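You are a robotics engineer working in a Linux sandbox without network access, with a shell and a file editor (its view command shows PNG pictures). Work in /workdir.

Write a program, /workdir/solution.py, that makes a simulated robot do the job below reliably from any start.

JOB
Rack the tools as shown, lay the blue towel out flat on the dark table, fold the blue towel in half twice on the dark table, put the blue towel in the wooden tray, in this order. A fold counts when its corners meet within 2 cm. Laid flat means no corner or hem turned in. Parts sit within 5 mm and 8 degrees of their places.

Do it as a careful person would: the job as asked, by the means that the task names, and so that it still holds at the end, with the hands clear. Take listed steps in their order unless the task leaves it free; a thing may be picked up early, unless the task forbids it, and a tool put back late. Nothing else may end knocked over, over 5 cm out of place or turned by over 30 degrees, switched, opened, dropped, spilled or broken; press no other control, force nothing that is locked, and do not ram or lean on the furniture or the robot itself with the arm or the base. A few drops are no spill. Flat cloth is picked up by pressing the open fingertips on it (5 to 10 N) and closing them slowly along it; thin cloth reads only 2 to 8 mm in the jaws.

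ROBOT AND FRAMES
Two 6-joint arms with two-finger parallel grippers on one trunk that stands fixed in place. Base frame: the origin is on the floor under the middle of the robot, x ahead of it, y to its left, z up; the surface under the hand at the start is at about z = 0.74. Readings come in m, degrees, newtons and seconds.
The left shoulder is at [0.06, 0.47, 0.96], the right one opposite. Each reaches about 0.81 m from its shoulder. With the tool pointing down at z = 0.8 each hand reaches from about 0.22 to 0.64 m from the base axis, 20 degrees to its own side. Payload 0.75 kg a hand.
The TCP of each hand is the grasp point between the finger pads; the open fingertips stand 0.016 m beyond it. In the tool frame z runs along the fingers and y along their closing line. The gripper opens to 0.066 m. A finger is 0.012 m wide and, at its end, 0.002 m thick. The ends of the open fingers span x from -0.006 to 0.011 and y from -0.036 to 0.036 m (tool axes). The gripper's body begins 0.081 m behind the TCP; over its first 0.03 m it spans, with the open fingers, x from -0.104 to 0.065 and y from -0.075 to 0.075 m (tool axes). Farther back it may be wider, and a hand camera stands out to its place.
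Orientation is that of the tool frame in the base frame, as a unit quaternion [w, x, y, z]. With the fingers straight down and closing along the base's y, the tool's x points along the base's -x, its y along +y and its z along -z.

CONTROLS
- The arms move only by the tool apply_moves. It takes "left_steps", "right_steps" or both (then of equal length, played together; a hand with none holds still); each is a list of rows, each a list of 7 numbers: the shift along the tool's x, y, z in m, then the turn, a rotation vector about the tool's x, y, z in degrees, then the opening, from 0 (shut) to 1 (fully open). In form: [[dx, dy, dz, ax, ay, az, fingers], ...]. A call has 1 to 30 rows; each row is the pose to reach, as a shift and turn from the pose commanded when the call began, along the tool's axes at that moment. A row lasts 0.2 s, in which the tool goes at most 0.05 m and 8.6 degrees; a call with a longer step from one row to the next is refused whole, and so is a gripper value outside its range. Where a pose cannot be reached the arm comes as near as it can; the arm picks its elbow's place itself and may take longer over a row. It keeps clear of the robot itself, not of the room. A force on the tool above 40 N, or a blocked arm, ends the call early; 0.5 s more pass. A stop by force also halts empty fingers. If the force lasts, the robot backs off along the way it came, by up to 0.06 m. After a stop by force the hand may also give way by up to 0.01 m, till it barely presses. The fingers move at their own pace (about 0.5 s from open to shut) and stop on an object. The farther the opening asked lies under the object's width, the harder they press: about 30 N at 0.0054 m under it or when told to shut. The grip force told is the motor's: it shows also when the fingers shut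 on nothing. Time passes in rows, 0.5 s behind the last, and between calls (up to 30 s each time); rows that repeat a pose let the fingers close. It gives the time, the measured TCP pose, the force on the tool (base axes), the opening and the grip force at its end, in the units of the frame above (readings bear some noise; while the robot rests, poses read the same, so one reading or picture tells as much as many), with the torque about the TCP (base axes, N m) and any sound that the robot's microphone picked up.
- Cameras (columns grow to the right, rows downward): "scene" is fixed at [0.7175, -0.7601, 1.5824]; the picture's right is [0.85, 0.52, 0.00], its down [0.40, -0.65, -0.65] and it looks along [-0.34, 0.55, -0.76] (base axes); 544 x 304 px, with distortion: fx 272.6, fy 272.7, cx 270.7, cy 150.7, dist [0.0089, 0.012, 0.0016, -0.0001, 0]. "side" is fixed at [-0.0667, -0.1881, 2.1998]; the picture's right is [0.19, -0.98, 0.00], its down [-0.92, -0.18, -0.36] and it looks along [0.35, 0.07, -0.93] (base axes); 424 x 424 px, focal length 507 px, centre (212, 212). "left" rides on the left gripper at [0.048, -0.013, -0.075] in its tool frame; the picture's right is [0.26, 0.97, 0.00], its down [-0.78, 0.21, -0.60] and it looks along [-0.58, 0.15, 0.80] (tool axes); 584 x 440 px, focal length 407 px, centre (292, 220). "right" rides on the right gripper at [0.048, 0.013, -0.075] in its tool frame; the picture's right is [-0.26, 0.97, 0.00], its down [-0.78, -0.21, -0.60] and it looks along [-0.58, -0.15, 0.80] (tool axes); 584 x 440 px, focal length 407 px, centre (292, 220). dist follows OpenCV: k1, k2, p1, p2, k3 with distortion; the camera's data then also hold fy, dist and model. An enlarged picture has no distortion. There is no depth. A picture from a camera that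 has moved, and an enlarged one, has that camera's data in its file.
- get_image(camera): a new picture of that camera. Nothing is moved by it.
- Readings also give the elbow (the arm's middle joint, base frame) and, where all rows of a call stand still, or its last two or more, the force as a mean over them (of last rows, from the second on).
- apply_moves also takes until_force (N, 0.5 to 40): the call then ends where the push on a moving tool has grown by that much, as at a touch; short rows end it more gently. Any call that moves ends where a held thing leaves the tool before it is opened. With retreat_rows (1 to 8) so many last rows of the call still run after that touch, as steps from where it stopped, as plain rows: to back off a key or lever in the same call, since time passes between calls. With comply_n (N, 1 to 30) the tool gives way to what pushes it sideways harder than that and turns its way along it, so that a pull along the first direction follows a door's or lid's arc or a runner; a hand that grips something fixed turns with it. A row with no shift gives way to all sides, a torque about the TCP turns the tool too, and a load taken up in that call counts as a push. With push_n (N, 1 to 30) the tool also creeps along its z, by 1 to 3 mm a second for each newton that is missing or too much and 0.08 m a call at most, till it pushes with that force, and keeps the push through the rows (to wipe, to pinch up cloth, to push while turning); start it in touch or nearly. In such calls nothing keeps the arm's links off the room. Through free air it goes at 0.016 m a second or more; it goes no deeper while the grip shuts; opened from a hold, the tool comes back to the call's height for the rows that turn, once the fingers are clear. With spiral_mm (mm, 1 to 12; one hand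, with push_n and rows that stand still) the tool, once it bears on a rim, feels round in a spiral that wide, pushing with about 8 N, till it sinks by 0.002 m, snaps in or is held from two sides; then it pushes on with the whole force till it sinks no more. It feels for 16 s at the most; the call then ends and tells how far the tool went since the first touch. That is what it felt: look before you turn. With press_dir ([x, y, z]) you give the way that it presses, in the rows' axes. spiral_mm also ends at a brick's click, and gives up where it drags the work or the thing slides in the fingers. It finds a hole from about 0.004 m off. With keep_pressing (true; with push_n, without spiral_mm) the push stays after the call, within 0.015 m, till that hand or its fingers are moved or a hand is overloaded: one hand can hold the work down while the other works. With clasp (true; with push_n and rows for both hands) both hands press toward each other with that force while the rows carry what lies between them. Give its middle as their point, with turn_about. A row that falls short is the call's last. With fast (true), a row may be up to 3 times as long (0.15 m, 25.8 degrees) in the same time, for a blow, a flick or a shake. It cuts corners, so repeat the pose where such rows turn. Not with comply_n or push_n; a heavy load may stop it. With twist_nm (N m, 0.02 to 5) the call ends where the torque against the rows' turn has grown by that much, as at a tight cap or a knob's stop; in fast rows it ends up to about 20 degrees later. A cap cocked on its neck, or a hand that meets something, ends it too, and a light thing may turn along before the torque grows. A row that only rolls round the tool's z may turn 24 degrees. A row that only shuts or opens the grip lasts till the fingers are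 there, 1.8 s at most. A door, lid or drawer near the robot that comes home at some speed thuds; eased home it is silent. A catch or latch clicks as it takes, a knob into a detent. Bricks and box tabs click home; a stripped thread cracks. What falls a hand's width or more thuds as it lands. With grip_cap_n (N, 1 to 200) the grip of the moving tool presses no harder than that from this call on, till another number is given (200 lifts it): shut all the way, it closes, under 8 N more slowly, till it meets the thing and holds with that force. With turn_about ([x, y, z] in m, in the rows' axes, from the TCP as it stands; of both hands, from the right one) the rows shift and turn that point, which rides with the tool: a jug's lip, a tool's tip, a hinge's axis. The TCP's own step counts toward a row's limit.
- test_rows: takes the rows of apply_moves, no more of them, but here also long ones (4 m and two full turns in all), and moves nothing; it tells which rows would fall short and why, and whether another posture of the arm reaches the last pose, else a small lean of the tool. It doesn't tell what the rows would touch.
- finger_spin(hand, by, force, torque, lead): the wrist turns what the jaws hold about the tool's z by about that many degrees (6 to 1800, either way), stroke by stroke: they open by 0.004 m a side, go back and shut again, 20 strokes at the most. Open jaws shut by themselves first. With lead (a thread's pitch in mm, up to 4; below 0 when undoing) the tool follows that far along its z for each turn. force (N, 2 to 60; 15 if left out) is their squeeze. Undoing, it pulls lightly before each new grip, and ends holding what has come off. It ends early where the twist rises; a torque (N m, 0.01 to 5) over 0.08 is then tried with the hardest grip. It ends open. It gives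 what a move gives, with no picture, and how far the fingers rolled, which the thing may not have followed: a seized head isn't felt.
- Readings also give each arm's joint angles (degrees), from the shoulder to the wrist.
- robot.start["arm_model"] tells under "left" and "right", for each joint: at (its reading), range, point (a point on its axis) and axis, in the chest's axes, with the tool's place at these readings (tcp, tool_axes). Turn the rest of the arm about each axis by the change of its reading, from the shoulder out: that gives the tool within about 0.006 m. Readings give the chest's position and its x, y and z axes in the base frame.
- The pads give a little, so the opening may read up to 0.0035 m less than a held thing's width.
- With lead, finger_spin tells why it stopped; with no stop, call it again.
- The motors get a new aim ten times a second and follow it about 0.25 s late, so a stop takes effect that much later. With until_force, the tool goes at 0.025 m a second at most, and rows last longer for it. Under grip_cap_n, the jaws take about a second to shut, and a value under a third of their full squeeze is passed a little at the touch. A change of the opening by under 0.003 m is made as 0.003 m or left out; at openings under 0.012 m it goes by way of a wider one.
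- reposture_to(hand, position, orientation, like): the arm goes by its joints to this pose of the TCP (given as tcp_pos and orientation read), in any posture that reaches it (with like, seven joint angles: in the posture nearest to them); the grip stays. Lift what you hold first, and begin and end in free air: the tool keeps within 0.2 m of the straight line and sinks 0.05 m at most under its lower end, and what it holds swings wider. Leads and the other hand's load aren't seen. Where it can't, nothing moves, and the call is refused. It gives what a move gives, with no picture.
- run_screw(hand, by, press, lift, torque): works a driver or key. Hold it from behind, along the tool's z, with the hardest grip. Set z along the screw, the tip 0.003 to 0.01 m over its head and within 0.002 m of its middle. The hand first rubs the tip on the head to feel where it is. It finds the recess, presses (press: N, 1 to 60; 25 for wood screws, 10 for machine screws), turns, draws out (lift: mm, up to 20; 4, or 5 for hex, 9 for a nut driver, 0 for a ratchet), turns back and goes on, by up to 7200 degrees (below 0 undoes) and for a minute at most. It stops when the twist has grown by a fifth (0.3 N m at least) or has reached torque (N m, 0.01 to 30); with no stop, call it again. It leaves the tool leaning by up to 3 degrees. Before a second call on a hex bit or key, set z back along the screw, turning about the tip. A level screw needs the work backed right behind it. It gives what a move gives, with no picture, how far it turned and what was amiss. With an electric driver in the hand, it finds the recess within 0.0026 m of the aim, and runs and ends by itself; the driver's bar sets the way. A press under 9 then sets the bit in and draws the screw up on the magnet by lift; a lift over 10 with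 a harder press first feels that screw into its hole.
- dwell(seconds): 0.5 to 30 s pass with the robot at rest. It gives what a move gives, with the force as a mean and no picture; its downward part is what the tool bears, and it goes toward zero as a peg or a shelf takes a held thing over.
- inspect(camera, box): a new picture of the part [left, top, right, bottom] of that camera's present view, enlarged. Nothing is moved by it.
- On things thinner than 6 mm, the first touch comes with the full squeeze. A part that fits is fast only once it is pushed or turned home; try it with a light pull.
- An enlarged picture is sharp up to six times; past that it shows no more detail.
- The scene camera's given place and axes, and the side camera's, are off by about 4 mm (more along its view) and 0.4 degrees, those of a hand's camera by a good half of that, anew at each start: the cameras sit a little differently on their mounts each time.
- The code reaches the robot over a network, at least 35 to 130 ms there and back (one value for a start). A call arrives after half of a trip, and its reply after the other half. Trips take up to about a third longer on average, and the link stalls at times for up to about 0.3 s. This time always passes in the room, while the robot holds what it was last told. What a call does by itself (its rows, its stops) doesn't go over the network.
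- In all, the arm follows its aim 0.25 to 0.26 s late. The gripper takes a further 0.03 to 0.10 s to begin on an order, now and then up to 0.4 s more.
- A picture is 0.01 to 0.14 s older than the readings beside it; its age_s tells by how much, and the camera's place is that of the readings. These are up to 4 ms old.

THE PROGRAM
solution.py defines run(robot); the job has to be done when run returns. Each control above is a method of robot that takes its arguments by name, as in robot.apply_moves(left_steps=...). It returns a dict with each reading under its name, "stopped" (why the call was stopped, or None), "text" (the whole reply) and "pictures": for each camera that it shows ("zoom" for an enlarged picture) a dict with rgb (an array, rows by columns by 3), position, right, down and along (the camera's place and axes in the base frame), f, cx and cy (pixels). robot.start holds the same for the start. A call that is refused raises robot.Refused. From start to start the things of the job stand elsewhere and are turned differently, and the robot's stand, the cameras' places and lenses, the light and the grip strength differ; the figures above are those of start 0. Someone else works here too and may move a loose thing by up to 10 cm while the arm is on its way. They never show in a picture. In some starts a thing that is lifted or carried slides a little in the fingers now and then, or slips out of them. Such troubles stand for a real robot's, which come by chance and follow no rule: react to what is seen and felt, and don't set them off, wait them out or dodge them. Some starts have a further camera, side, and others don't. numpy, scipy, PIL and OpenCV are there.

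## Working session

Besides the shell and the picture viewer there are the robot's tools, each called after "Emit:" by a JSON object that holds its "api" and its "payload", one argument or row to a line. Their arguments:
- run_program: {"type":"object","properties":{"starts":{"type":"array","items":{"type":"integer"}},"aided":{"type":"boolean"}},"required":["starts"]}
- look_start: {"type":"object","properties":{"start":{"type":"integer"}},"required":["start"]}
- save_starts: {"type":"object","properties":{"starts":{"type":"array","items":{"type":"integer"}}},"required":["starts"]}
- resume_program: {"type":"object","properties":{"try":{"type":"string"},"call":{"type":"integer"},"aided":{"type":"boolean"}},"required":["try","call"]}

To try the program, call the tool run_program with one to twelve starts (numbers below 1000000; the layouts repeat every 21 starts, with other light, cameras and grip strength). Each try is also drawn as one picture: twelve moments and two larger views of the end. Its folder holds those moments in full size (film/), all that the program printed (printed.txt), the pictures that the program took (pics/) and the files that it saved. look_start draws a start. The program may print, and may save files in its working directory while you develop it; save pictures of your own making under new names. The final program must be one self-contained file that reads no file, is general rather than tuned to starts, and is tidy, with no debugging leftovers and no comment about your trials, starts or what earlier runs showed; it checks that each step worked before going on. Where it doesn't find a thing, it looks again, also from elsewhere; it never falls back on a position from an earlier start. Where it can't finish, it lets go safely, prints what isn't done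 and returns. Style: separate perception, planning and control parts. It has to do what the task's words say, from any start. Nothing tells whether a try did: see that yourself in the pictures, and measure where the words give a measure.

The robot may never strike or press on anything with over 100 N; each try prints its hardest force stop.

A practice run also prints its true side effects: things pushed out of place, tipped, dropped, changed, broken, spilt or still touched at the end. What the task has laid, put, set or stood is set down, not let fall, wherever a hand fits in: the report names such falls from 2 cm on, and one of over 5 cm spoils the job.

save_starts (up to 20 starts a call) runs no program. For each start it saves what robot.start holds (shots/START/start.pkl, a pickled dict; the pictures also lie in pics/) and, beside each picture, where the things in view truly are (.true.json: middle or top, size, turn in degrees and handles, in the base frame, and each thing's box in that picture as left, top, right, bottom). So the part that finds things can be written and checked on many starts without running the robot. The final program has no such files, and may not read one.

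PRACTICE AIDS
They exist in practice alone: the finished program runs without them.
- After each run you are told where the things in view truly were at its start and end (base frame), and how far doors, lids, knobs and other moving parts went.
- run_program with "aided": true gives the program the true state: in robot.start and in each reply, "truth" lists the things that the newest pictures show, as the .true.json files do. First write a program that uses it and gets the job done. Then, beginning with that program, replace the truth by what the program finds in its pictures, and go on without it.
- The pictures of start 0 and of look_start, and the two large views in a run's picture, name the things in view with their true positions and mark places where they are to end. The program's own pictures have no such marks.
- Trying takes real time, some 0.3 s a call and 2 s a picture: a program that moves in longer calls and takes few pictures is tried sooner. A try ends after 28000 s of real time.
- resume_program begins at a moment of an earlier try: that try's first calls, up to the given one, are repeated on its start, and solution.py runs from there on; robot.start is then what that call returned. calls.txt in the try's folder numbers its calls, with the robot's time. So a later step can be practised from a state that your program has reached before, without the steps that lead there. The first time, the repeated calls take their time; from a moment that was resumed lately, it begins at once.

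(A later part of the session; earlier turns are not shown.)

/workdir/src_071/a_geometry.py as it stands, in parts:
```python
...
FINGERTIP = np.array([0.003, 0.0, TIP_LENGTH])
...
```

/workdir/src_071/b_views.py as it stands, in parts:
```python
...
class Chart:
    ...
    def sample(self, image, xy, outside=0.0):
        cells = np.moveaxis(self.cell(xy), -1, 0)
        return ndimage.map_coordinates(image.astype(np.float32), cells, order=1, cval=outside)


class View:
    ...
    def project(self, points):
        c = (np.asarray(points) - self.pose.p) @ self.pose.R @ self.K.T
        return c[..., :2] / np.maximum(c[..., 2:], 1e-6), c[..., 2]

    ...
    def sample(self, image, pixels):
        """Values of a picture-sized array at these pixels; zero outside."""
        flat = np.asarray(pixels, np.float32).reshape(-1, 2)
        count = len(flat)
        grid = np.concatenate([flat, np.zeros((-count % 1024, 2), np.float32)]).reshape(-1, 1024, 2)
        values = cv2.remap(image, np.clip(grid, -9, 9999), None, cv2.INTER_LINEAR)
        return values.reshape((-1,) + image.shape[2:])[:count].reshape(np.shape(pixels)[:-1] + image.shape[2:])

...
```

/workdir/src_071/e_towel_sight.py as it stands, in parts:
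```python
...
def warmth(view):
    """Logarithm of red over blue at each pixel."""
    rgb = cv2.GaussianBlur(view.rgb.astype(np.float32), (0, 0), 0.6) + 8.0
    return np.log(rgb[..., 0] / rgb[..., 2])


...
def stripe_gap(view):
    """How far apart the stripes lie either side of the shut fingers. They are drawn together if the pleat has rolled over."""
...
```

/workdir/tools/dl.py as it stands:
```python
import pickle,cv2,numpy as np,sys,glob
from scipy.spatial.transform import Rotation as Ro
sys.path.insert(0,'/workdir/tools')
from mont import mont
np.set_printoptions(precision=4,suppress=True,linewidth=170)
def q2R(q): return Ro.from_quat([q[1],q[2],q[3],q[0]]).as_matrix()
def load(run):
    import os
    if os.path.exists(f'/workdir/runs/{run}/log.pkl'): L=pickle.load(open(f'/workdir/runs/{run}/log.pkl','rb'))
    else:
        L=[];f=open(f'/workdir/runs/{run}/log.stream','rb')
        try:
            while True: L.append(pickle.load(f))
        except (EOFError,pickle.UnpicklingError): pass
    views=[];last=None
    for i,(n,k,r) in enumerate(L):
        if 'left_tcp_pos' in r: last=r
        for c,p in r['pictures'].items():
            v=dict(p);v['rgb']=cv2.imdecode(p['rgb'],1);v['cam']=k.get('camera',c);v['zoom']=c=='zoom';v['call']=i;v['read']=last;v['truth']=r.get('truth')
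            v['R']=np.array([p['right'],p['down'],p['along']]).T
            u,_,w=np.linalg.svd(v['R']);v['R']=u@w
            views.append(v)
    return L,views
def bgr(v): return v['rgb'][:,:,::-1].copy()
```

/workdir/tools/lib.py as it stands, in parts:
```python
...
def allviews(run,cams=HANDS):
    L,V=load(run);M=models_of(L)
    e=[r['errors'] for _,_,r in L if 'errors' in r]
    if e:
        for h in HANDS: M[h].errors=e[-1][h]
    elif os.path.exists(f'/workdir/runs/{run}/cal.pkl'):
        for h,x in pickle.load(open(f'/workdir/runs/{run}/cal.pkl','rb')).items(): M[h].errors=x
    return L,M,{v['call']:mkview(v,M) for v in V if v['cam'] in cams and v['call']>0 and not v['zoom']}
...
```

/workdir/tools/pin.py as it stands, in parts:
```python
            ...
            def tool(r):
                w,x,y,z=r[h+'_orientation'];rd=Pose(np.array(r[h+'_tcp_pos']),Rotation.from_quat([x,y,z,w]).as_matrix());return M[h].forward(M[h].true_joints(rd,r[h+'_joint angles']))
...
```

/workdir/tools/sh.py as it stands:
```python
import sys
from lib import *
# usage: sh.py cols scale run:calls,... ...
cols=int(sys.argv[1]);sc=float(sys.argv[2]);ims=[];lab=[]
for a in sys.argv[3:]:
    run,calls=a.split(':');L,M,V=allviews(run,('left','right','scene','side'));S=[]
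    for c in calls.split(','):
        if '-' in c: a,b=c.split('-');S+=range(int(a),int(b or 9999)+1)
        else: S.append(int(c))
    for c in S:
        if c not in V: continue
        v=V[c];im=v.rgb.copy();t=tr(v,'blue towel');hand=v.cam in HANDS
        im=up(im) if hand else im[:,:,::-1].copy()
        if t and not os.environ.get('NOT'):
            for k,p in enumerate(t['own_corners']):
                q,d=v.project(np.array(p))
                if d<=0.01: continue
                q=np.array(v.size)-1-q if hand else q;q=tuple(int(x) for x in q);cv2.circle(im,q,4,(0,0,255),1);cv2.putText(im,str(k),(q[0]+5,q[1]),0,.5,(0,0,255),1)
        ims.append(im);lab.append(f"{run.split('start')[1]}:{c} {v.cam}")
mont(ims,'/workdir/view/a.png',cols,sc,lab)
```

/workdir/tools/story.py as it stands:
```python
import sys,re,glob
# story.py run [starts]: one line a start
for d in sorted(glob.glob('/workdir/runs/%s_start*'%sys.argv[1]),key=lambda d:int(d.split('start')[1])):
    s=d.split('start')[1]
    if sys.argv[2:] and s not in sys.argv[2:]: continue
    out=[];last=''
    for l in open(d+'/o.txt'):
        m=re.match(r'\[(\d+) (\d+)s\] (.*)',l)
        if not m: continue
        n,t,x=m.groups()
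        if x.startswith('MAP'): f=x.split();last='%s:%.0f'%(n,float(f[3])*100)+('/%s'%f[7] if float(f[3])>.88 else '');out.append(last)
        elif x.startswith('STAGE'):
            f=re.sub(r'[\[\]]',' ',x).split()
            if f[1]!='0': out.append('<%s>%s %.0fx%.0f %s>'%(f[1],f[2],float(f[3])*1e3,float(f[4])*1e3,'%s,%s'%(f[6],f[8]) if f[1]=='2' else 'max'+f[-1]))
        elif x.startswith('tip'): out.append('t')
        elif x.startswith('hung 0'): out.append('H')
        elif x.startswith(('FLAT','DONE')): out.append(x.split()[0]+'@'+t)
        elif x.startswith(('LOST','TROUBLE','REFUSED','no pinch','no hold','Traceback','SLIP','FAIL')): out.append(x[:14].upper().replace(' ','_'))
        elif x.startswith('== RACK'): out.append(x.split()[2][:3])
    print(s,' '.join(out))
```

```bash
cd /workdir; A=""; for s in 124 126 127 128 129 131 132; do c=$(grep -E "packet edge|finger " runs/071_start$s/o.txt | awk '/packet edge/{f=1;next} f{gsub(/\[/,"",$1);printf "%s,",$1;f=0}' | sed 's/,$//'); [ -n "$c" ] && A="$A 071_start$s:$c"; done; echo $A;  for s in 124 126 127 128 129 131 132; do echo $s $(grep -E "finger " runs/071_start$s/o.txt | awk '{print $1,$4}' | tr -d '[' | tr '\n' ';'); done; cd tools; rm -f ../view/a.png; NOT=1 python sh.py 5 0.52 $A 2>&1 | tail -3
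```

```text
071_start124:678,706,734,758,782,806 071_start126:616,643,669,695,723,751,781 071_start127:523,556,582,608,640,670 071_start131:579,607,631,659,687,713,739
124 678 1.1;706 1.3;734 0.8;758 1.4;782 1.4;806 1.1;
126 616 3.1;618 2.7;643 2.9;645 2.5;669 3.3;671 2.5;695 1.2;723 0.9;751 3.5;753 2.3;781 3.6;783 2.1;
127 523 3.3;525 3.5;556 0.9;582 1.1;608 3.0;610 2.5;640 3.5;642 2.4;670 4.6;672 1.9;
128
129
131 579 2.6;607 1.3;631 2.3;659 1.4;687 0.9;713 1.0;739 1.4;
132
```

View /workdir/view/a.png

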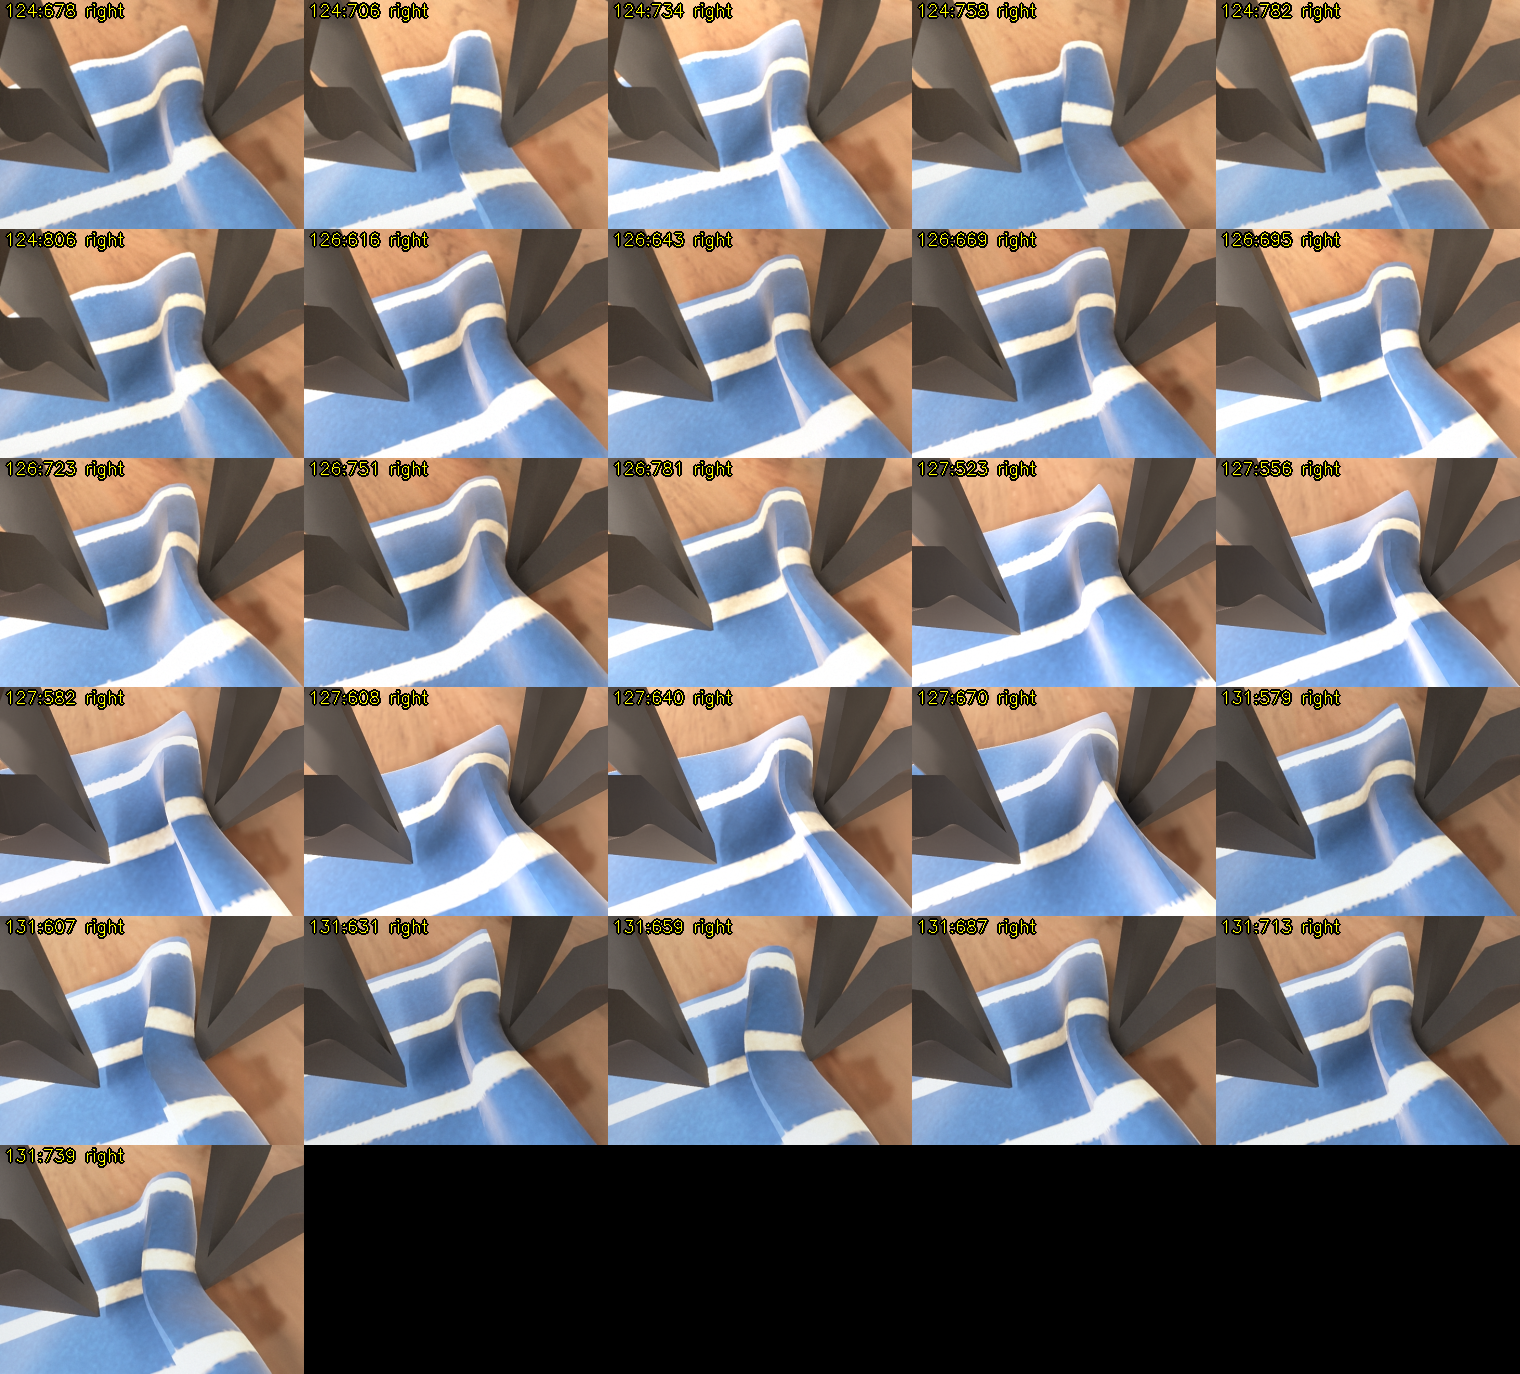

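```bash
cd /workdir/tools; cat > sg.py <<'EOF'
import re,glob,builtins
from lib import *
builtins.note=lambda *a:None
from scipy.signal import find_peaks
for run in sorted(glob.glob('/workdir/runs/07[01]_start*')):
    txt=open(run+'/o.txt').read().split('\n');r=os.path.basename(run)
    calls=[(int(l[1:].split()[0]),i) for i,l in enumerate(txt) if ' gaps ' in l]
    if not calls: continue
    L,M,V=allviews(r,('left','right'))
    for c,i in calls:
        nxt=next((l for l in txt[i:] if 'STAGE' in l or 'gaps' in l and l!=txt[i]),'')
        out=[]
        for cc in (c-1,c):
            view=V[cc]
            aside = np.arange(0.002, 0.056, 0.0005)
            side, ahead, o = np.meshgrid((-1.0, 1.0), (0.0075, 0.0135), aside, indexing="ij")
            spots = view.tool.p + (FINGERTIP + np.stack([ahead, side * o, 0.0 * o], -1)) @ view.tool.R.T
            profile = view.sample(warmth(view), view.project(spots)[0])
            narrow, wide = (ndimage.gaussian_filter1d(profile, sigma, mode="nearest") for sigma in (3.0, 14.0))
            d=narrow-wide
            out.append('|'.join(','.join('%d'%round(aside[p]*1e3) for p in find_peaks(np.r_[-1,d[s,1]],height=.4*d.max())[0]-1) for s in (0,1))+' g%d'%round(stripe_gap(view)*1e3))
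        print(r[:3],r[-3:],c,'%-22s %-22s'%tuple(out),re.sub(r'.*STAGE (\d \d).*D01 (\d+) D23 (\d+) D03 (\d+) D12 (\d+).*',r'\1 \2 \3 \4 \5',nxt)[:24] if 'STAGE' in nxt else '')
EOF
python sg.py 2>&1 | tail -60
```

```text
070 113 374 7|28,32 g40            4,29|20 g48            1 0 246 267 365 376
070 113 446 20|4,28 g47            4,28|19 g47            2 2 2 14 369 376
070 114 456 25,30|2,20 g46         2,20|28,31 g49         2 2 6 6 372 373
070 115 492 19|2,28 g47            2,28|20 g48            2 2 6 9 372 374
070 116 527 19|2,30 g48            2,28|19 g47            2 2 3 10 370 375
070 117 463 14,35|30 g44           3,28|20 g49            1 0 233 263 365 366
070 117 538 22|2,30 g52            3,28|20 g47            2 2 3 11 371 374
070 119 561 19,21|4,32 g53         2,30|19 g48            2 2 6 5 375 376
070 120 382 28,31|2,24 g52         2,21|27,30 g47         2 2 6 6 373 374
070 120 593 19,21|2,30 g49         30|19 g47              2 2 5 3 376 377
070 121 686 26,30|2,21 g49         2,22|28,31 g53         2 2 10 16 373 370
070 122 374 9,44|2,30 g39          2,29|19 g48            1 0 240 269 363 369
070 122 416 19,20|4,32 g50         2,28,32|20 g46         2 2 7 6 371 373
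070 123 482 2,20,38|2,27 g46       4,28|21 g49            2 2 11 34 362 374
071 124 596 27,30|2,23 g51         2,23|26,30 g49         2 2 6 6 375 373
071 126 459 19,21|4,32 g50         6,26|15,19 g25         1 0 265 264 367 374
071 126 534 19|4,28,32 g50         2,30,34|19,21 g49      2 2 4 8 374 377
071 127 444 19|4,32 g50            2,29|20 g50            2 2 7 3 376 374
071 128 425 27,30|2,23 g53         2,24|2,17 g40          1 0 261 262 372 364
071 128 497 27,30|2,22 g51         18|14,16 g34           1 0 264 264 371 358
071 128 538 26,30|2,21 g47         2,23|27,30 g50         2 2 9 4 375 369
071 128 808 29|2,23 g52            2,22|27 g49            2 2 11 4 376 372
071 129 424 27,30|2,20 g48         16,50|16 g32           1 0 251 269 370 363
071 129 468 28,31|2,23 g53         2,12,50|19 g31         1 0 234 264 372 361
071 129 512 27,30|2,22 g53         2,24|22 g45            2 0 234 211 374 374
071 129 585 26,31|2,22,25 g51      19|2,16 g34            1 1 261 259 372 363
071 129 614 26,30|2,22 g48         22|16,20 g38           1 0 258 259 371 363
071 129 661 28|2,22 g51            2,21,24|28 g49         2 2 11 3 376 369
071 130 515 19,21|30 g49           2,28|19 g47            2 2 4 6 375 375
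071 131 490 20|4,32 g53            2,30|19 g48            2 2 3 22 367 379
071 132 612 8,48|7,44 g16          2,28|20 g48            1 1 268 272 370 373
071 132 640 2,54|4,33 g19          2,29|20,22 g48         1 1 264 272 371 374
071 132 666 7,40|2,30 g37          2,30|20,23 g50         1 0 244 270 372 374
071 132 708 8,42|32 g40            3,29|10,53 g39         2 2 18 9 376 372
071 134 547 20|4,34 g52            2,22|18,22 g40         1 1 272 264 363 376
071 134 573 20|2,32 g52            7,29|10,51 g40         1 1 272 259 367 375
071 134 599 18|4,32 g49            2,29|20 g48            2 2 4 9 374 377
071 135 589 18|30 g48              6,42,48|8,48,52 g13    1 1 264 267 362 369
071 135 615 18,20|4,30 g49         5,45|7,46,50 g12       1 0 265 264 364 368
071 135 655 20|5,32,34 g51         5,43,45|8,48 g13       1 1 267 263 365 368
071 135 683 20|2,32 g46            5,45|7,46,50 g12       1 1 267 262 366 369
071 135 711 19|5,29 g48            7,44,50|8,48 g16       1 0 266 261 363 370
071 135 783 20|5,33 g51            6,42,46|8,48 g14       1 1 267 264 366 367
071 135 807 18|5,30 g46            6,43,48|7,50 g13       1 0 268 250 367 368
071 135 849 18|4,30,33 g47         6,46|7,45,49 g13       1 0 266 251 367 369
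```

```bash
cd /workdir/tools; python story.py 071 2>&1 | cut -c1-700 | head -40; grep -n -B12 "FAIL" ../runs/071_start129/o.txt | cut -c1-200 | tail -30
```

```text
124 sha str cap SLIP_~~~~~~~~~ cap jig mud spo 280:20 306:23 t t t 396:42 H 431:33 H 464:32 t t 537:85 H 584:98/0.89 FLAT@899 617:49 <2>2 378x144 6,6> 659:26 <3>3 200x146 max10> 687:26 <3>3 204x148 max10> 715:25 <3>3 202x147 max10> 740:26 <3>3 200x151 max10> 764:25 <3>3 200x146 max10> 788:26 <3>3 203x151 max10> 818:26 <3>3 204x148 max10>
125 sha str SLIP_~~~~~~~~~ str SLIP_~~~~~~~~~ str cap jig mud spo 286:21 t t t 370:60 H 418:87 434:89/4.85 H 480:98/1.17 H 526:100/1.27 H 572:100/1.11 H 618:100/1.29 t 680:46 H 727:90/3.88 H 772:94/3.45 H
126 sha SLIP_~~~~~~~~~ sha str cap jig mud spo 259:23 t 306:61 t t 385:45 H 433:98/0.83 FLAT@624 473:95/1.20 <1>0 384x272 max462> H 522:99/0.57 FLAT@760 555:50 <2>2 376x153 4,8> 597:26 <3>3 201x154 max9> 625:26 <3>3 202x147 max10> 651:26 <3>3 199x148 max12> 677:26 <3>3 202x146 max12> 704:26 <3>3 202x147 max12> 732:26 <3>3 200x148 max12> 762:25 <3>3 194x153 max15> 789:24 <3>3 190x146 max19> t t
127 sha str cap jig mud spo 276:22 t 322:58 H 369:90/2.73 385:89/2.38 H 432:99/0.71 FLAT@574 465:50 <2>2 378x150 7,3> 505:26 <3>3 200x150 max16> 538:26 <3>3 201x145 max17> 564:26 <3>3 202x145 max16> 590:26 <3>3 201x145 max15> 622:25 <3>3 195x142 max16> 652:25 <3>3 199x142 max23> 682:26 <3>0 198x147 max31> t t 751:47 H 788:54 H 824:58 H
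128 sha SLIP_~~~~~~~~~ sha str cap jig mud spo 298:19 t t 366:61 H 413:98/0.68 FLAT@551 438:95/1.13 <1>0 379x272 max454> H 485:98/0.62 FLAT@659 510:95/1.13 <1>0 380x272 max454> 525:98/0.62 FLAT@710 559:49 <2>2 378x143 9,4> 618:28 <3>0 218x169 max80> t t t 704:58 H 750:98/1.30 H 796:98/0.55 FLAT@1156 829:50 <2>2 380x144 11,4>
129 sha str cap SLIP_~~~~~~~~~ cap jig mud spo TROUBLE_THE_SP FAIL_SPOON_THE 299:20 t t 362:58 H 411:98/0.87 FLAT@611 438:95/1.32 <1>0 381x279 max450> 456:98/0.64 FLAT@683 481:91/1.96 <1>0 378x273 max443> 499:98/0.77 FLAT@742 LOST 525:84 <2>0 383x247 234,211> H 573:99/0.62 FLAT@853 601:96/0.97 <1>1 380x276 max455> 630:96/1.06 <1>0 380x276 max455> 648:99/0.64 FLAT@962 682:50 <2>2 380x149 11,3> 736:28 <3>0 203x163 max27> t t t
130 sha str cap jig mud spo 256:18 t t t 342:60 H 388:86 404:86 H 450:87 H 496:98/0.45 FLAT@717 536:50 <2>2 380x153 4,6> 575:26 <3>3 200x147 max16> 602:26 <3>3 203x146 max17> 641:25 <4>4 190x143 max10> DONE@942
131 sha SLIP_~~~~~~~~~ sha str cap jig mud spo 300:23 t 346:35 H 384:49 H 432:90/2.28 H 478:99/0.82 FLAT@640 511:50 <2>2 378x146 3,22> 560:26 <3>3 201x151 max25> 588:26 <3>3 201x150 max25> 613:26 <3>3 201x151 max26> 640:26 <3>3 201x150 max26> 668:26 <3>3 198x146 max26> 695:26 <3>3 206x144 max26> 721:26 <3>3 207x145 max26> 747:26 <3>3 206x144 max25> t t t 835:52 H
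132 sha str cap jig mud spo 248:20 t 296:56 H 342:85 358:86 H 405:87 H 453:87 t 508:57 H 554:97/2.86 H 600:99/0.62 FLAT@864 628:98/0.64 <1>1 381x278 max460> 654:98/0.72 <1>1 382x279 max460> 680:96/1.72 <1>0 384x284 max453> 696:99/0.75 FLAT@1005 729:49 <2>2 384x154 18,9> 770:26 <3>0 201x149 max38> t t t
133 sha str str str cap jig mud spo 534:18 LOST 553:21 t t t 638:57 t 684:56 H 732:89/2.45 748:89/2.35 H 794:89/2.43 810:89/2.42 H 857:81 874:81 t
134 sha SLIP_~~~~~~~~~ sha str cap jig mud spo 332:24 t 377:52 H 424:79 H 472:85 488:86 H 535:100/0.52 FLAT@726 561:96/0.79 <1>1 382x274 max459> 587:96/0.93 <1>1 384x273 max458> 620:50 <2>2 383x153 4,9> 668:26 <3>3 206x144 max30> 706:25 <4>4 192x142 max15> DONE@986
135 sha str SLIP_~~~~~~~~~ str cap jig mud spo 359:21 t 408:57 H 455:86 H 501:96/1.05 517:96/1.08 H 563:99/0.76 FLAT@758 603:96/0.88 <1>1 381x275 max461> 627:96/1.00 <1>0 382x275 max461> 643:98/0.89 FLAT@881 671:96/0.96 <1>1 383x276 max461> 699:96/0.98 <1>1 382x276 max461> 725:96/1.00 <1>0 384x275 max460> H 771:99/0.78 FLAT@1089 795:96/0.95 <1>1 383x275 max458> 821:94/1.27 <1>0 383x274 max457> 837:98/0.94 FLAT@1195 863:94/1.25 <1>0 382x273 max459>
203-[275 342s] seek spoon (np.float64(0.2), array([0.7053, 0.3531, 0.74  ]))
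204-[275 342s] seek spoon (np.float64(0.2), array([0.7053, 0.3531, 0.74  ]))
205-[277 349s] seek spoon (np.float64(0.3), array([0.6962, 0.4142, 0.74  ]))
206-[281 358s] seek spoon (np.float64(0.23), array([0.7187, 0.3629, 0.74  ]))
207-[281 358s] seek spoon (np.float64(0.26), array([0.7133, 0.206 , 0.74  ]))
208-[283 365s] seek spoon (np.float64(0.29), array([0.6953, 0.414 , 0.74  ]))
209-[287 374s] seek spoon (np.float64(0.23), array([0.7056, 0.3557, 0.74  ]))
210-[287 374s] seek spoon (np.float64(0.23), array([0.7055, 0.3557, 0.74  ]))
211-[289 381s] seek spoon (np.float64(0.26), array([0.695 , 0.4144, 0.74  ]))
212-[289 381s] seek spoon (np.float64(0.23), array([0.5605, 0.5218, 0.74  ]))
213-[291 389s] seek spoon (np.float64(0.3), array([0.7153, 0.4276, 0.74  ]))
214-[291 389s] TROUBLE the spoon cannot be brought to its place ['_run_code', '<module>', 'run', 'main', 'rack']
215:[291 389s] FAIL spoon the spoon cannot be brought to its place
```

```bash
cd /workdir; grep -n "TOP_SHORTER =" src_06[689]/h_towel_plan.py src_070/h_towel_plan.py | cut -c1-100; for s in 071_start124 071_start126 071_start127 071_start128 071_start129 071_start130 071_start131 071_start132 071_start134 070_start113 070_start114 070_start115 070_start116 070_start117 070_start120 070_start122; do echo == $s; awk '/STAGE 2 2/&&!d{f=1} f&&/ edge |pinched|ridge|STAGE|down|folded/{print} /STAGE 3/{if(f){f=0;d=1}}' runs/$s/o.txt | grep -v "folded 1" | sed -E 's/ +/ /g; s/open [0-9.]+//' | cut -c1-170; done
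```

```text
src_066/h_towel_plan.py:17:TOP_SHORTER = (0.0035, 0.002)  # each fold lies so far from the middle, t
src_068/h_towel_plan.py:22:TOP_SHORTER = (0.0035, 0.002)  # each fold lies so far from the middle, t
src_069/h_towel_plan.py:22:TOP_SHORTER = (0.0035, 0.002)  # each fold lies so far from the middle, t
src_070/h_towel_plan.py:21:TOP_SHORTER = (0.0035, 0.002)  # each fold lies so far from the middle, t
== 071_start124
[617 946s] STAGE 2 2 [0.378 0.144] D01 6 D23 6 D03 375 D12 373 max 378
[619 954s] edge right [ 0.4242 -0.0691] [ 0.2862 -0.069 ] [ 0.04 -0.0001] [36, 3] [0, 0]
[630 970s] pinched right 4.1/12
[637 979s] ridge left 4.5/33 right 3.4/17 [ 305 -220 741] [ 308 -216 743] [310 72 745] [313 71 741]  D01 5 D23 5 D03 291 D12 288 max 292
[648 999s] down [298 6 742] [307 6 747] [307 6 741] [301 1 741]  [array([447., -35.]), array([ 452., -143.])]
[659 1023s] folded 2 [8. 3.] 9
[659 1023s] STAGE 3 3 [0.2 0.1461] D01 10 D23 9 D03 6 D12 6 max 10
== 071_start126
[555 806s] STAGE 2 2 [0.3765 0.153 ] D01 4 D23 8 D03 374 D12 377 max 380
[557 814s] edge right [ 0.4287 -0.0897] [ 0.2806 -0.0897] [ 0.04 -0. ] [33, 0] [0, 0]
[568 831s] pinched right 5.1/13
[575 840s] ridge left 5.4/12 right 4.9/12 [317 60 743] [319 58 741] [ 308 -238 741] [ 304 -234 743]  D01 3 D23 6 D03 294 D12 296 max 298
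[586 859s] down [306 8 741] [299 3 742] [299 3 744] [302 7 746]  [array([449., -29.]), array([ 448., -143.])]
[597 882s] folded 2 [ 8. 11.] 14
[597 882s] STAGE 3 3 [0.2006 0.1542] D01 8 D23 5 D03 6 D12 2 max 9
== 071_start127
[465 620s] STAGE 2 2 [0.378 0.15 ] D01 7 D23 3 D03 376 D12 374 max 378
[467 628s] edge left [0.4258 0.0257] [0.2831 0.0255] [0.04 0.0001] [3, 33] [0, 0]
[478 645s] pinched left 4.2/10
[485 654s] ridge left 3.3/16 right 4.8/15 [305 182 743] [310 180 741] [ 307 -113 741] [ 306 -113 743]  D01 6 D23 2 D03 295 D12 293 max 295
[496 674s] down [ 296 -164 747] [ 297 -158 744] [ 299 -164 743] [ 307 -170 741]  [array([450., -24.]), array([ 451., -137.])]
[505 692s] folded 2 [9. 7.] 14
[505 692s] STAGE 3 3 [0.1997 0.1499] D01 7 D23 11 D03 14 D12 6 max 16
== 071_start128
[559 760s] STAGE 2 2 [0.3784 0.1433] D01 9 D23 4 D03 375 D12 369 max 376
[562 770s] edge right [ 0.4244 -0.0884] [ 0.2862 -0.0885] [0.04 0.0001] [36, 0] [0, 0]
[574 787s] pinched right 2.7/14
[581 796s] ridge left 13.5/12 right 2.7/14 [ 321 -263 741] [ 322 -256 746] [324 61 746] [327 64 746]  D01 9 D23 4 D03 327 D12 317 max 327
[589 807s] ridge left 3.0/17 right 2.7/14 [ 335 -252 741] [ 336 -245 746] [312 29 746] [318 36 745]  D01 9 D23 9 D03 289 D12 275 max 289
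[597 817s] ridge left 3.8/18 right 2.7/14 [ 337 -247 741] [ 335 -235 745] [315 30 746] [320 37 745]  D01 13 D23 9 D03 285 D12 266 max 285
[608 836s] down [280 -37 741] [312 -10 751] [339 16 741] [328 5 741]  [array([449., -30.]), array([ 453., -143.])]
[618 855s] folded 2 [18. 26.] 39
[618 855s] STAGE 3 0 [0.2182 0.1689] D01 44 D23 16 D03 64 D12 39 max 80
== 071_start129
[682 1009s] STAGE 2 2 [0.3804 0.1492] D01 11 D23 3 D03 376 D12 369 max 379
[684 1017s] edge left [0.4224 0.0552] [0.2802 0.0558] [ 0.04 -0.0001] [3, 33] [0, 0]
[696 1033s] pinched left 2.2/33
[704 1044s] pinched left 1.8/19
[711 1055s] pinched left 14.6/9
[718 1064s] ridge left 13.1/13 right 4.2/33 [319 -86 741] [321 -81 745] [317 213 742] [315 212 741]  D01 7 D23 2 D03 298 D12 294 max 299
[729 1086s] down [290 -82 742] [299 -90 741] [ 295 -109 741] [ 289 -103 741]  [array([450., 27.]), array([451., -78.])]
[736 1099s] folded 2 [11. 20.] 25
[736 1099s] STAGE 3 0 [0.2026 0.1634] D01 12 D23 8 D03 21 D12 19 max 27
== 071_start130
[536 774s] STAGE 2 2 [0.3795 0.153 ] D01 4 D23 6 D03 375 D12 375 max 377
[539 784s] edge left [0.4258 0.0598] [0.2772 0.0592] [0.04 0.0002] [0, 30] [0, 0]
[550 801s] pinched left 2.6/15
[557 814s] ridge left 2.2/14 right 4.5/14 [298 212 742] [302 210 741] [313 -83 741] [315 -82 747]  D01 5 D23 6 D03 295 D12 293 max 295
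[568 833s] down [ 294 -112 743] [ 294 -106 741] [297 -98 742] [ 309 -104 741]  [array([450., 25.]), array([448., -85.])]
[575 846s] folded 2 [8. 4.] 10
[575 846s] STAGE 3 3 [0.2003 0.1468] D01 6 D23 13 D03 16 D12 9 max 16
== 071_start131
[511 686s] STAGE 2 2 [0.378 0.1455] D01 3 D23 22 D03 367 D12 379 max 379
[513 694s] edge right [ 0.4258 -0.031 ] [ 0.2847 -0.0313] [0.04 0.0001] [36, 3] [0, 0]
[524 710s] pinched right 0.0/20
[531 721s] pinched right 3.1/26
[538 730s] ridge left 5.4/14 right 3.4/16 [306 110 743] [307 112 741] [ 306 -191 741] [ 310 -182 761]  D01 3 D23 22 D03 293 D12 303 max 303
[549 750s] down [298 2 741] [285 -12 743] [284 -8 744] [294 -9 763]  [array([449., -33.]), array([ 453., -142.])]
[560 777s] folded 2 [8. 8.] 14
[560 777s] STAGE 3 3 [0.201 0.1511] D01 19 D23 21 D03 25 D12 4 max 25
== 071_start132
[729 1052s] STAGE 2 2 [0.3842 0.1538] D01 18 D23 9 D03 376 D12 372 max 383
[732 1061s] edge left [0.4213 0.0551] [0.2817 0.0571] [ 0.04 -0.0006] [0, 33] [-1, -1]
[743 1078s] pinched left 2.5/24
[750 1090s] ridge left 2.8/14 right 4.2/19 [305 208 743] [302 207 741] [ 329 -100 741] [317 -85 741]  D01 4 D23 19 D03 293 D12 308 max 309
[761 1109s] down [ 310 -160 746] [ 303 -156 742] [ 302 -151 741] [ 335 -170 747]  [array([449., -9.]), array([ 447., -111.])]
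[770 1126s] folded 2 [9. 6.] 20
[770 1126s] STAGE 3 0 [0.2011 0.1486] D01 8 D23 38 D03 27 D12 5 max 38
== 071_start134
[620 845s] STAGE 2 2 [0.3827 0.1532] D01 4 D23 9 D03 374 D12 377 max 381
[622 854s] edge left [0.4242 0.0157] [0.2758 0.0136] [0.04 0.0006] [6, 36] [1, 1]
[633 870s] pinched left 2.8/30
[640 878s] ridge left 3.4/16 right 0.0/0 [312 177 745] [311 174 743] [ 325 -146 741] [ 320 -140 743]  D01 4 D23 8 D03 317 D12 320 max 323
[648 889s] ridge left 3.4/17 right 4.5/15 [319 170 745] [319 167 743] [ 325 -128 741] [ 320 -123 744]  D01 4 D23 8 D03 293 D12 295 max 298
[659 910s] down [ 308 -167 758] [ 304 -148 757] [ 306 -162 742] [ 317 -170 741]  [array([451., -22.]), array([ 455., -137.])]
[668 927s] folded 2 [9. 1.] 10
[668 927s] STAGE 3 3 [0.2059 0.1442] D01 19 D23 14 D03 21 D12 21 max 30
== 070_start113
[467 618s] STAGE 2 2 [0.381 0.1568] misfit 0.0203 D01 2 D23 14 D03 369 D12 376 max 377
[469 626s] edge left [0.4243 0.0156] [0.2757 0.0143] [0.04 0.0004] [6, 36] [1, 1]
[480 642s] pinched left 4.3/10
[487 650s] ridge left 3.2/16 right 0.0/0 [315 173 743] [315 173 741] [ 319 -144 741] [ 320 -137 754]  D01 2 D23 15 D03 310 D12 317 max 317
[495 662s] ridge left 3.2/17 right 4.3/17 [322 165 743] [323 165 741] [ 320 -126 741] [ 323 -121 754]  D01 2 D23 14 D03 286 D12 291 max 291
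[506 681s] down [ 312 -165 744] [ 309 -163 743] [ 313 -169 742] [ 328 -174 741]  [array([450., -22.]), array([ 451., -137.])]
[516 706s] STAGE 3 3 [0.1939 0.151 ] misfit 0.0107 D01 4 D23 16 D03 19 D12 7 max 23
== 070_start114
[474 653s] STAGE 2 2 [0.3795 0.1452] misfit 0.0075 D01 6 D23 6 D03 372 D12 373 max 374
[476 659s] edge right [ 0.4256 -0.1202] [ 0.2856 -0.1177] [ 0.04 -0.0007] [42, 0] [-13, -1]
[487 675s] pinched right 3.8/14
[494 684s] ridge left 5.2/14 right 3.7/14 [ 310 -265 741] [ 307 -265 746] [320 26 743] [324 21 741]  D01 6 D23 7 D03 286 D12 291 max 291
[505 703s] down [328 20 744] [329 22 749] [341 26 741] [328 12 742]  [array([453., -44.]), array([ 451., -139.])]
[516 726s] STAGE 3 3 [0.2035 0.1445] misfit 0.0164 D01 5 D23 19 D03 8 D12 16 max 19
== 070_start115
[513 716s] STAGE 2 2 [0.3814 0.1492] misfit 0.0114 D01 6 D23 9 D03 372 D12 374 max 378
[515 724s] edge right [ 0.4258 -0.0005] [ 0.2863 -0.0002] [ 0.04 -0.0001] [45, 12] [0, 0]
[526 740s] pinched right 3.0/30
[533 750s] ridge left 4.8/17 right 3.3/17 [ 308 -150 743] [ 311 -148 741] [305 139 741] [302 137 742]  D01 4 D23 4 D03 287 D12 287 max 289
[544 769s] down [292 3 744] [291 -6 743] [294 -2 743] [301 6 741]  [array([448., -38.]), array([ 451., -139.])]
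[555 792s] STAGE 3 3 [0.2 0.1513] misfit 0.0138 D01 8 D23 11 D03 11 D12 5 max 16
== 070_start116
[545 818s] STAGE 2 2 [0.3783 0.1465] misfit 0.0076 D01 3 D23 10 D03 370 D12 375 max 375
[548 825s] edge right [ 0.4273 -0.1089] [ 0.2848 -0.1084] [ 0.04 -0.0001] [33, 0] [-12, 0]
[559 842s] pinched right 3.7/14
[566 851s] ridge left 4.8/22 right 3.6/14 [302 35 742] [304 34 741] [ 293 -255 741] [ 293 -253 751]  D01 2 D23 10 D03 288 D12 289 max 290
[577 870s] down [298 9 741] [292 4 743] [291 2 745] [294 4 754]  [array([449., -37.]), array([ 450., -139.])]
[588 894s] STAGE 3 3 [0.2009 0.1523] misfit 0.0157 D01 9 D23 10 D03 15 D12 2 max 15
== 070_start117
[559 782s] STAGE 2 2 [0.378 0.144] misfit 0.0064 D01 3 D23 11 D03 371 D12 374 max 376
[562 792s] edge right [ 0.4288 -0.1044] [ 0.2878 -0.105 ] [0.04 0.0002] [33, 0] [-12, 0]
[574 810s] pinched right 3.3/14
[581 819s] ridge left 4.4/17 right 3.3/14 [314 40 743] [316 37 741] [ 294 -251 741] [ 295 -246 751]  D01 4 D23 11 D03 287 D12 289 max 292
[592 839s] down [305 4 741] [298 -4 743] [295 -3 744] [301 -1 755]  [array([450., -38.]), array([ 451., -139.])]
[603 862s] STAGE 3 3 [0.2022 0.1496] misfit 0.0131 D01 12 D23 12 D03 16 D12 3 max 16
== 070_start120
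[403 524s] STAGE 2 2 [0.3797 0.1487] misfit 0.0112 D01 6 D23 6 D03 373 D12 374 max 375
[405 532s] edge left [0.4243 0.001 ] [ 0.2818 -0.0008] [0.032 0.0005] [9, 42] [1, 1]
[417 550s] pinched left 3.9/14
[424 560s] ridge left 3.8/14 right 4.1/18 [288 146 741] [286 144 746] [ 300 -138 742] [ 311 -151 741]  D01 6 D23 17 D03 298 D12 282 max 298
[435 579s] down [ 299 -168 741] [ 299 -170 744] [ 286 -143 741] [ 267 -119 741]  [array([451., -26.]), array([ 451., -136.])]
[445 599s] STAGE 3 0 [0.2096 0.1681] misfit 0.0337 D01 3 D23 31 D03 58 D12 30 max 60
== 070_start122
[437 567s] STAGE 2 2 [0.378 0.147] misfit 0.0091 D01 7 D23 6 D03 371 D12 373 max 377
[439 576s] edge left [0.4243 0.0016] [0.2847 0.0011] [0.032 0.0001] [9, 42] [0, 0]
[450 591s] pinched left 2.8/32
[457 600s] ridge left 2.8/16 right 5.0/17 [314 168 745] [318 164 741] [ 323 -156 741] [ 320 -150 743]  D01 7 D23 7 D03 318 D12 320 max 324
[468 619s] down [ 287 -161 748] [ 286 -152 742] [ 288 -150 741] [ 303 -164 741]  [array([451., -28.]), array([ 449., -139.])]
[477 635s] STAGE 3 3 [0.1983 0.1423] misfit 0.0169 D01 10 D23 21 D03 20 D12 3 max 21
```

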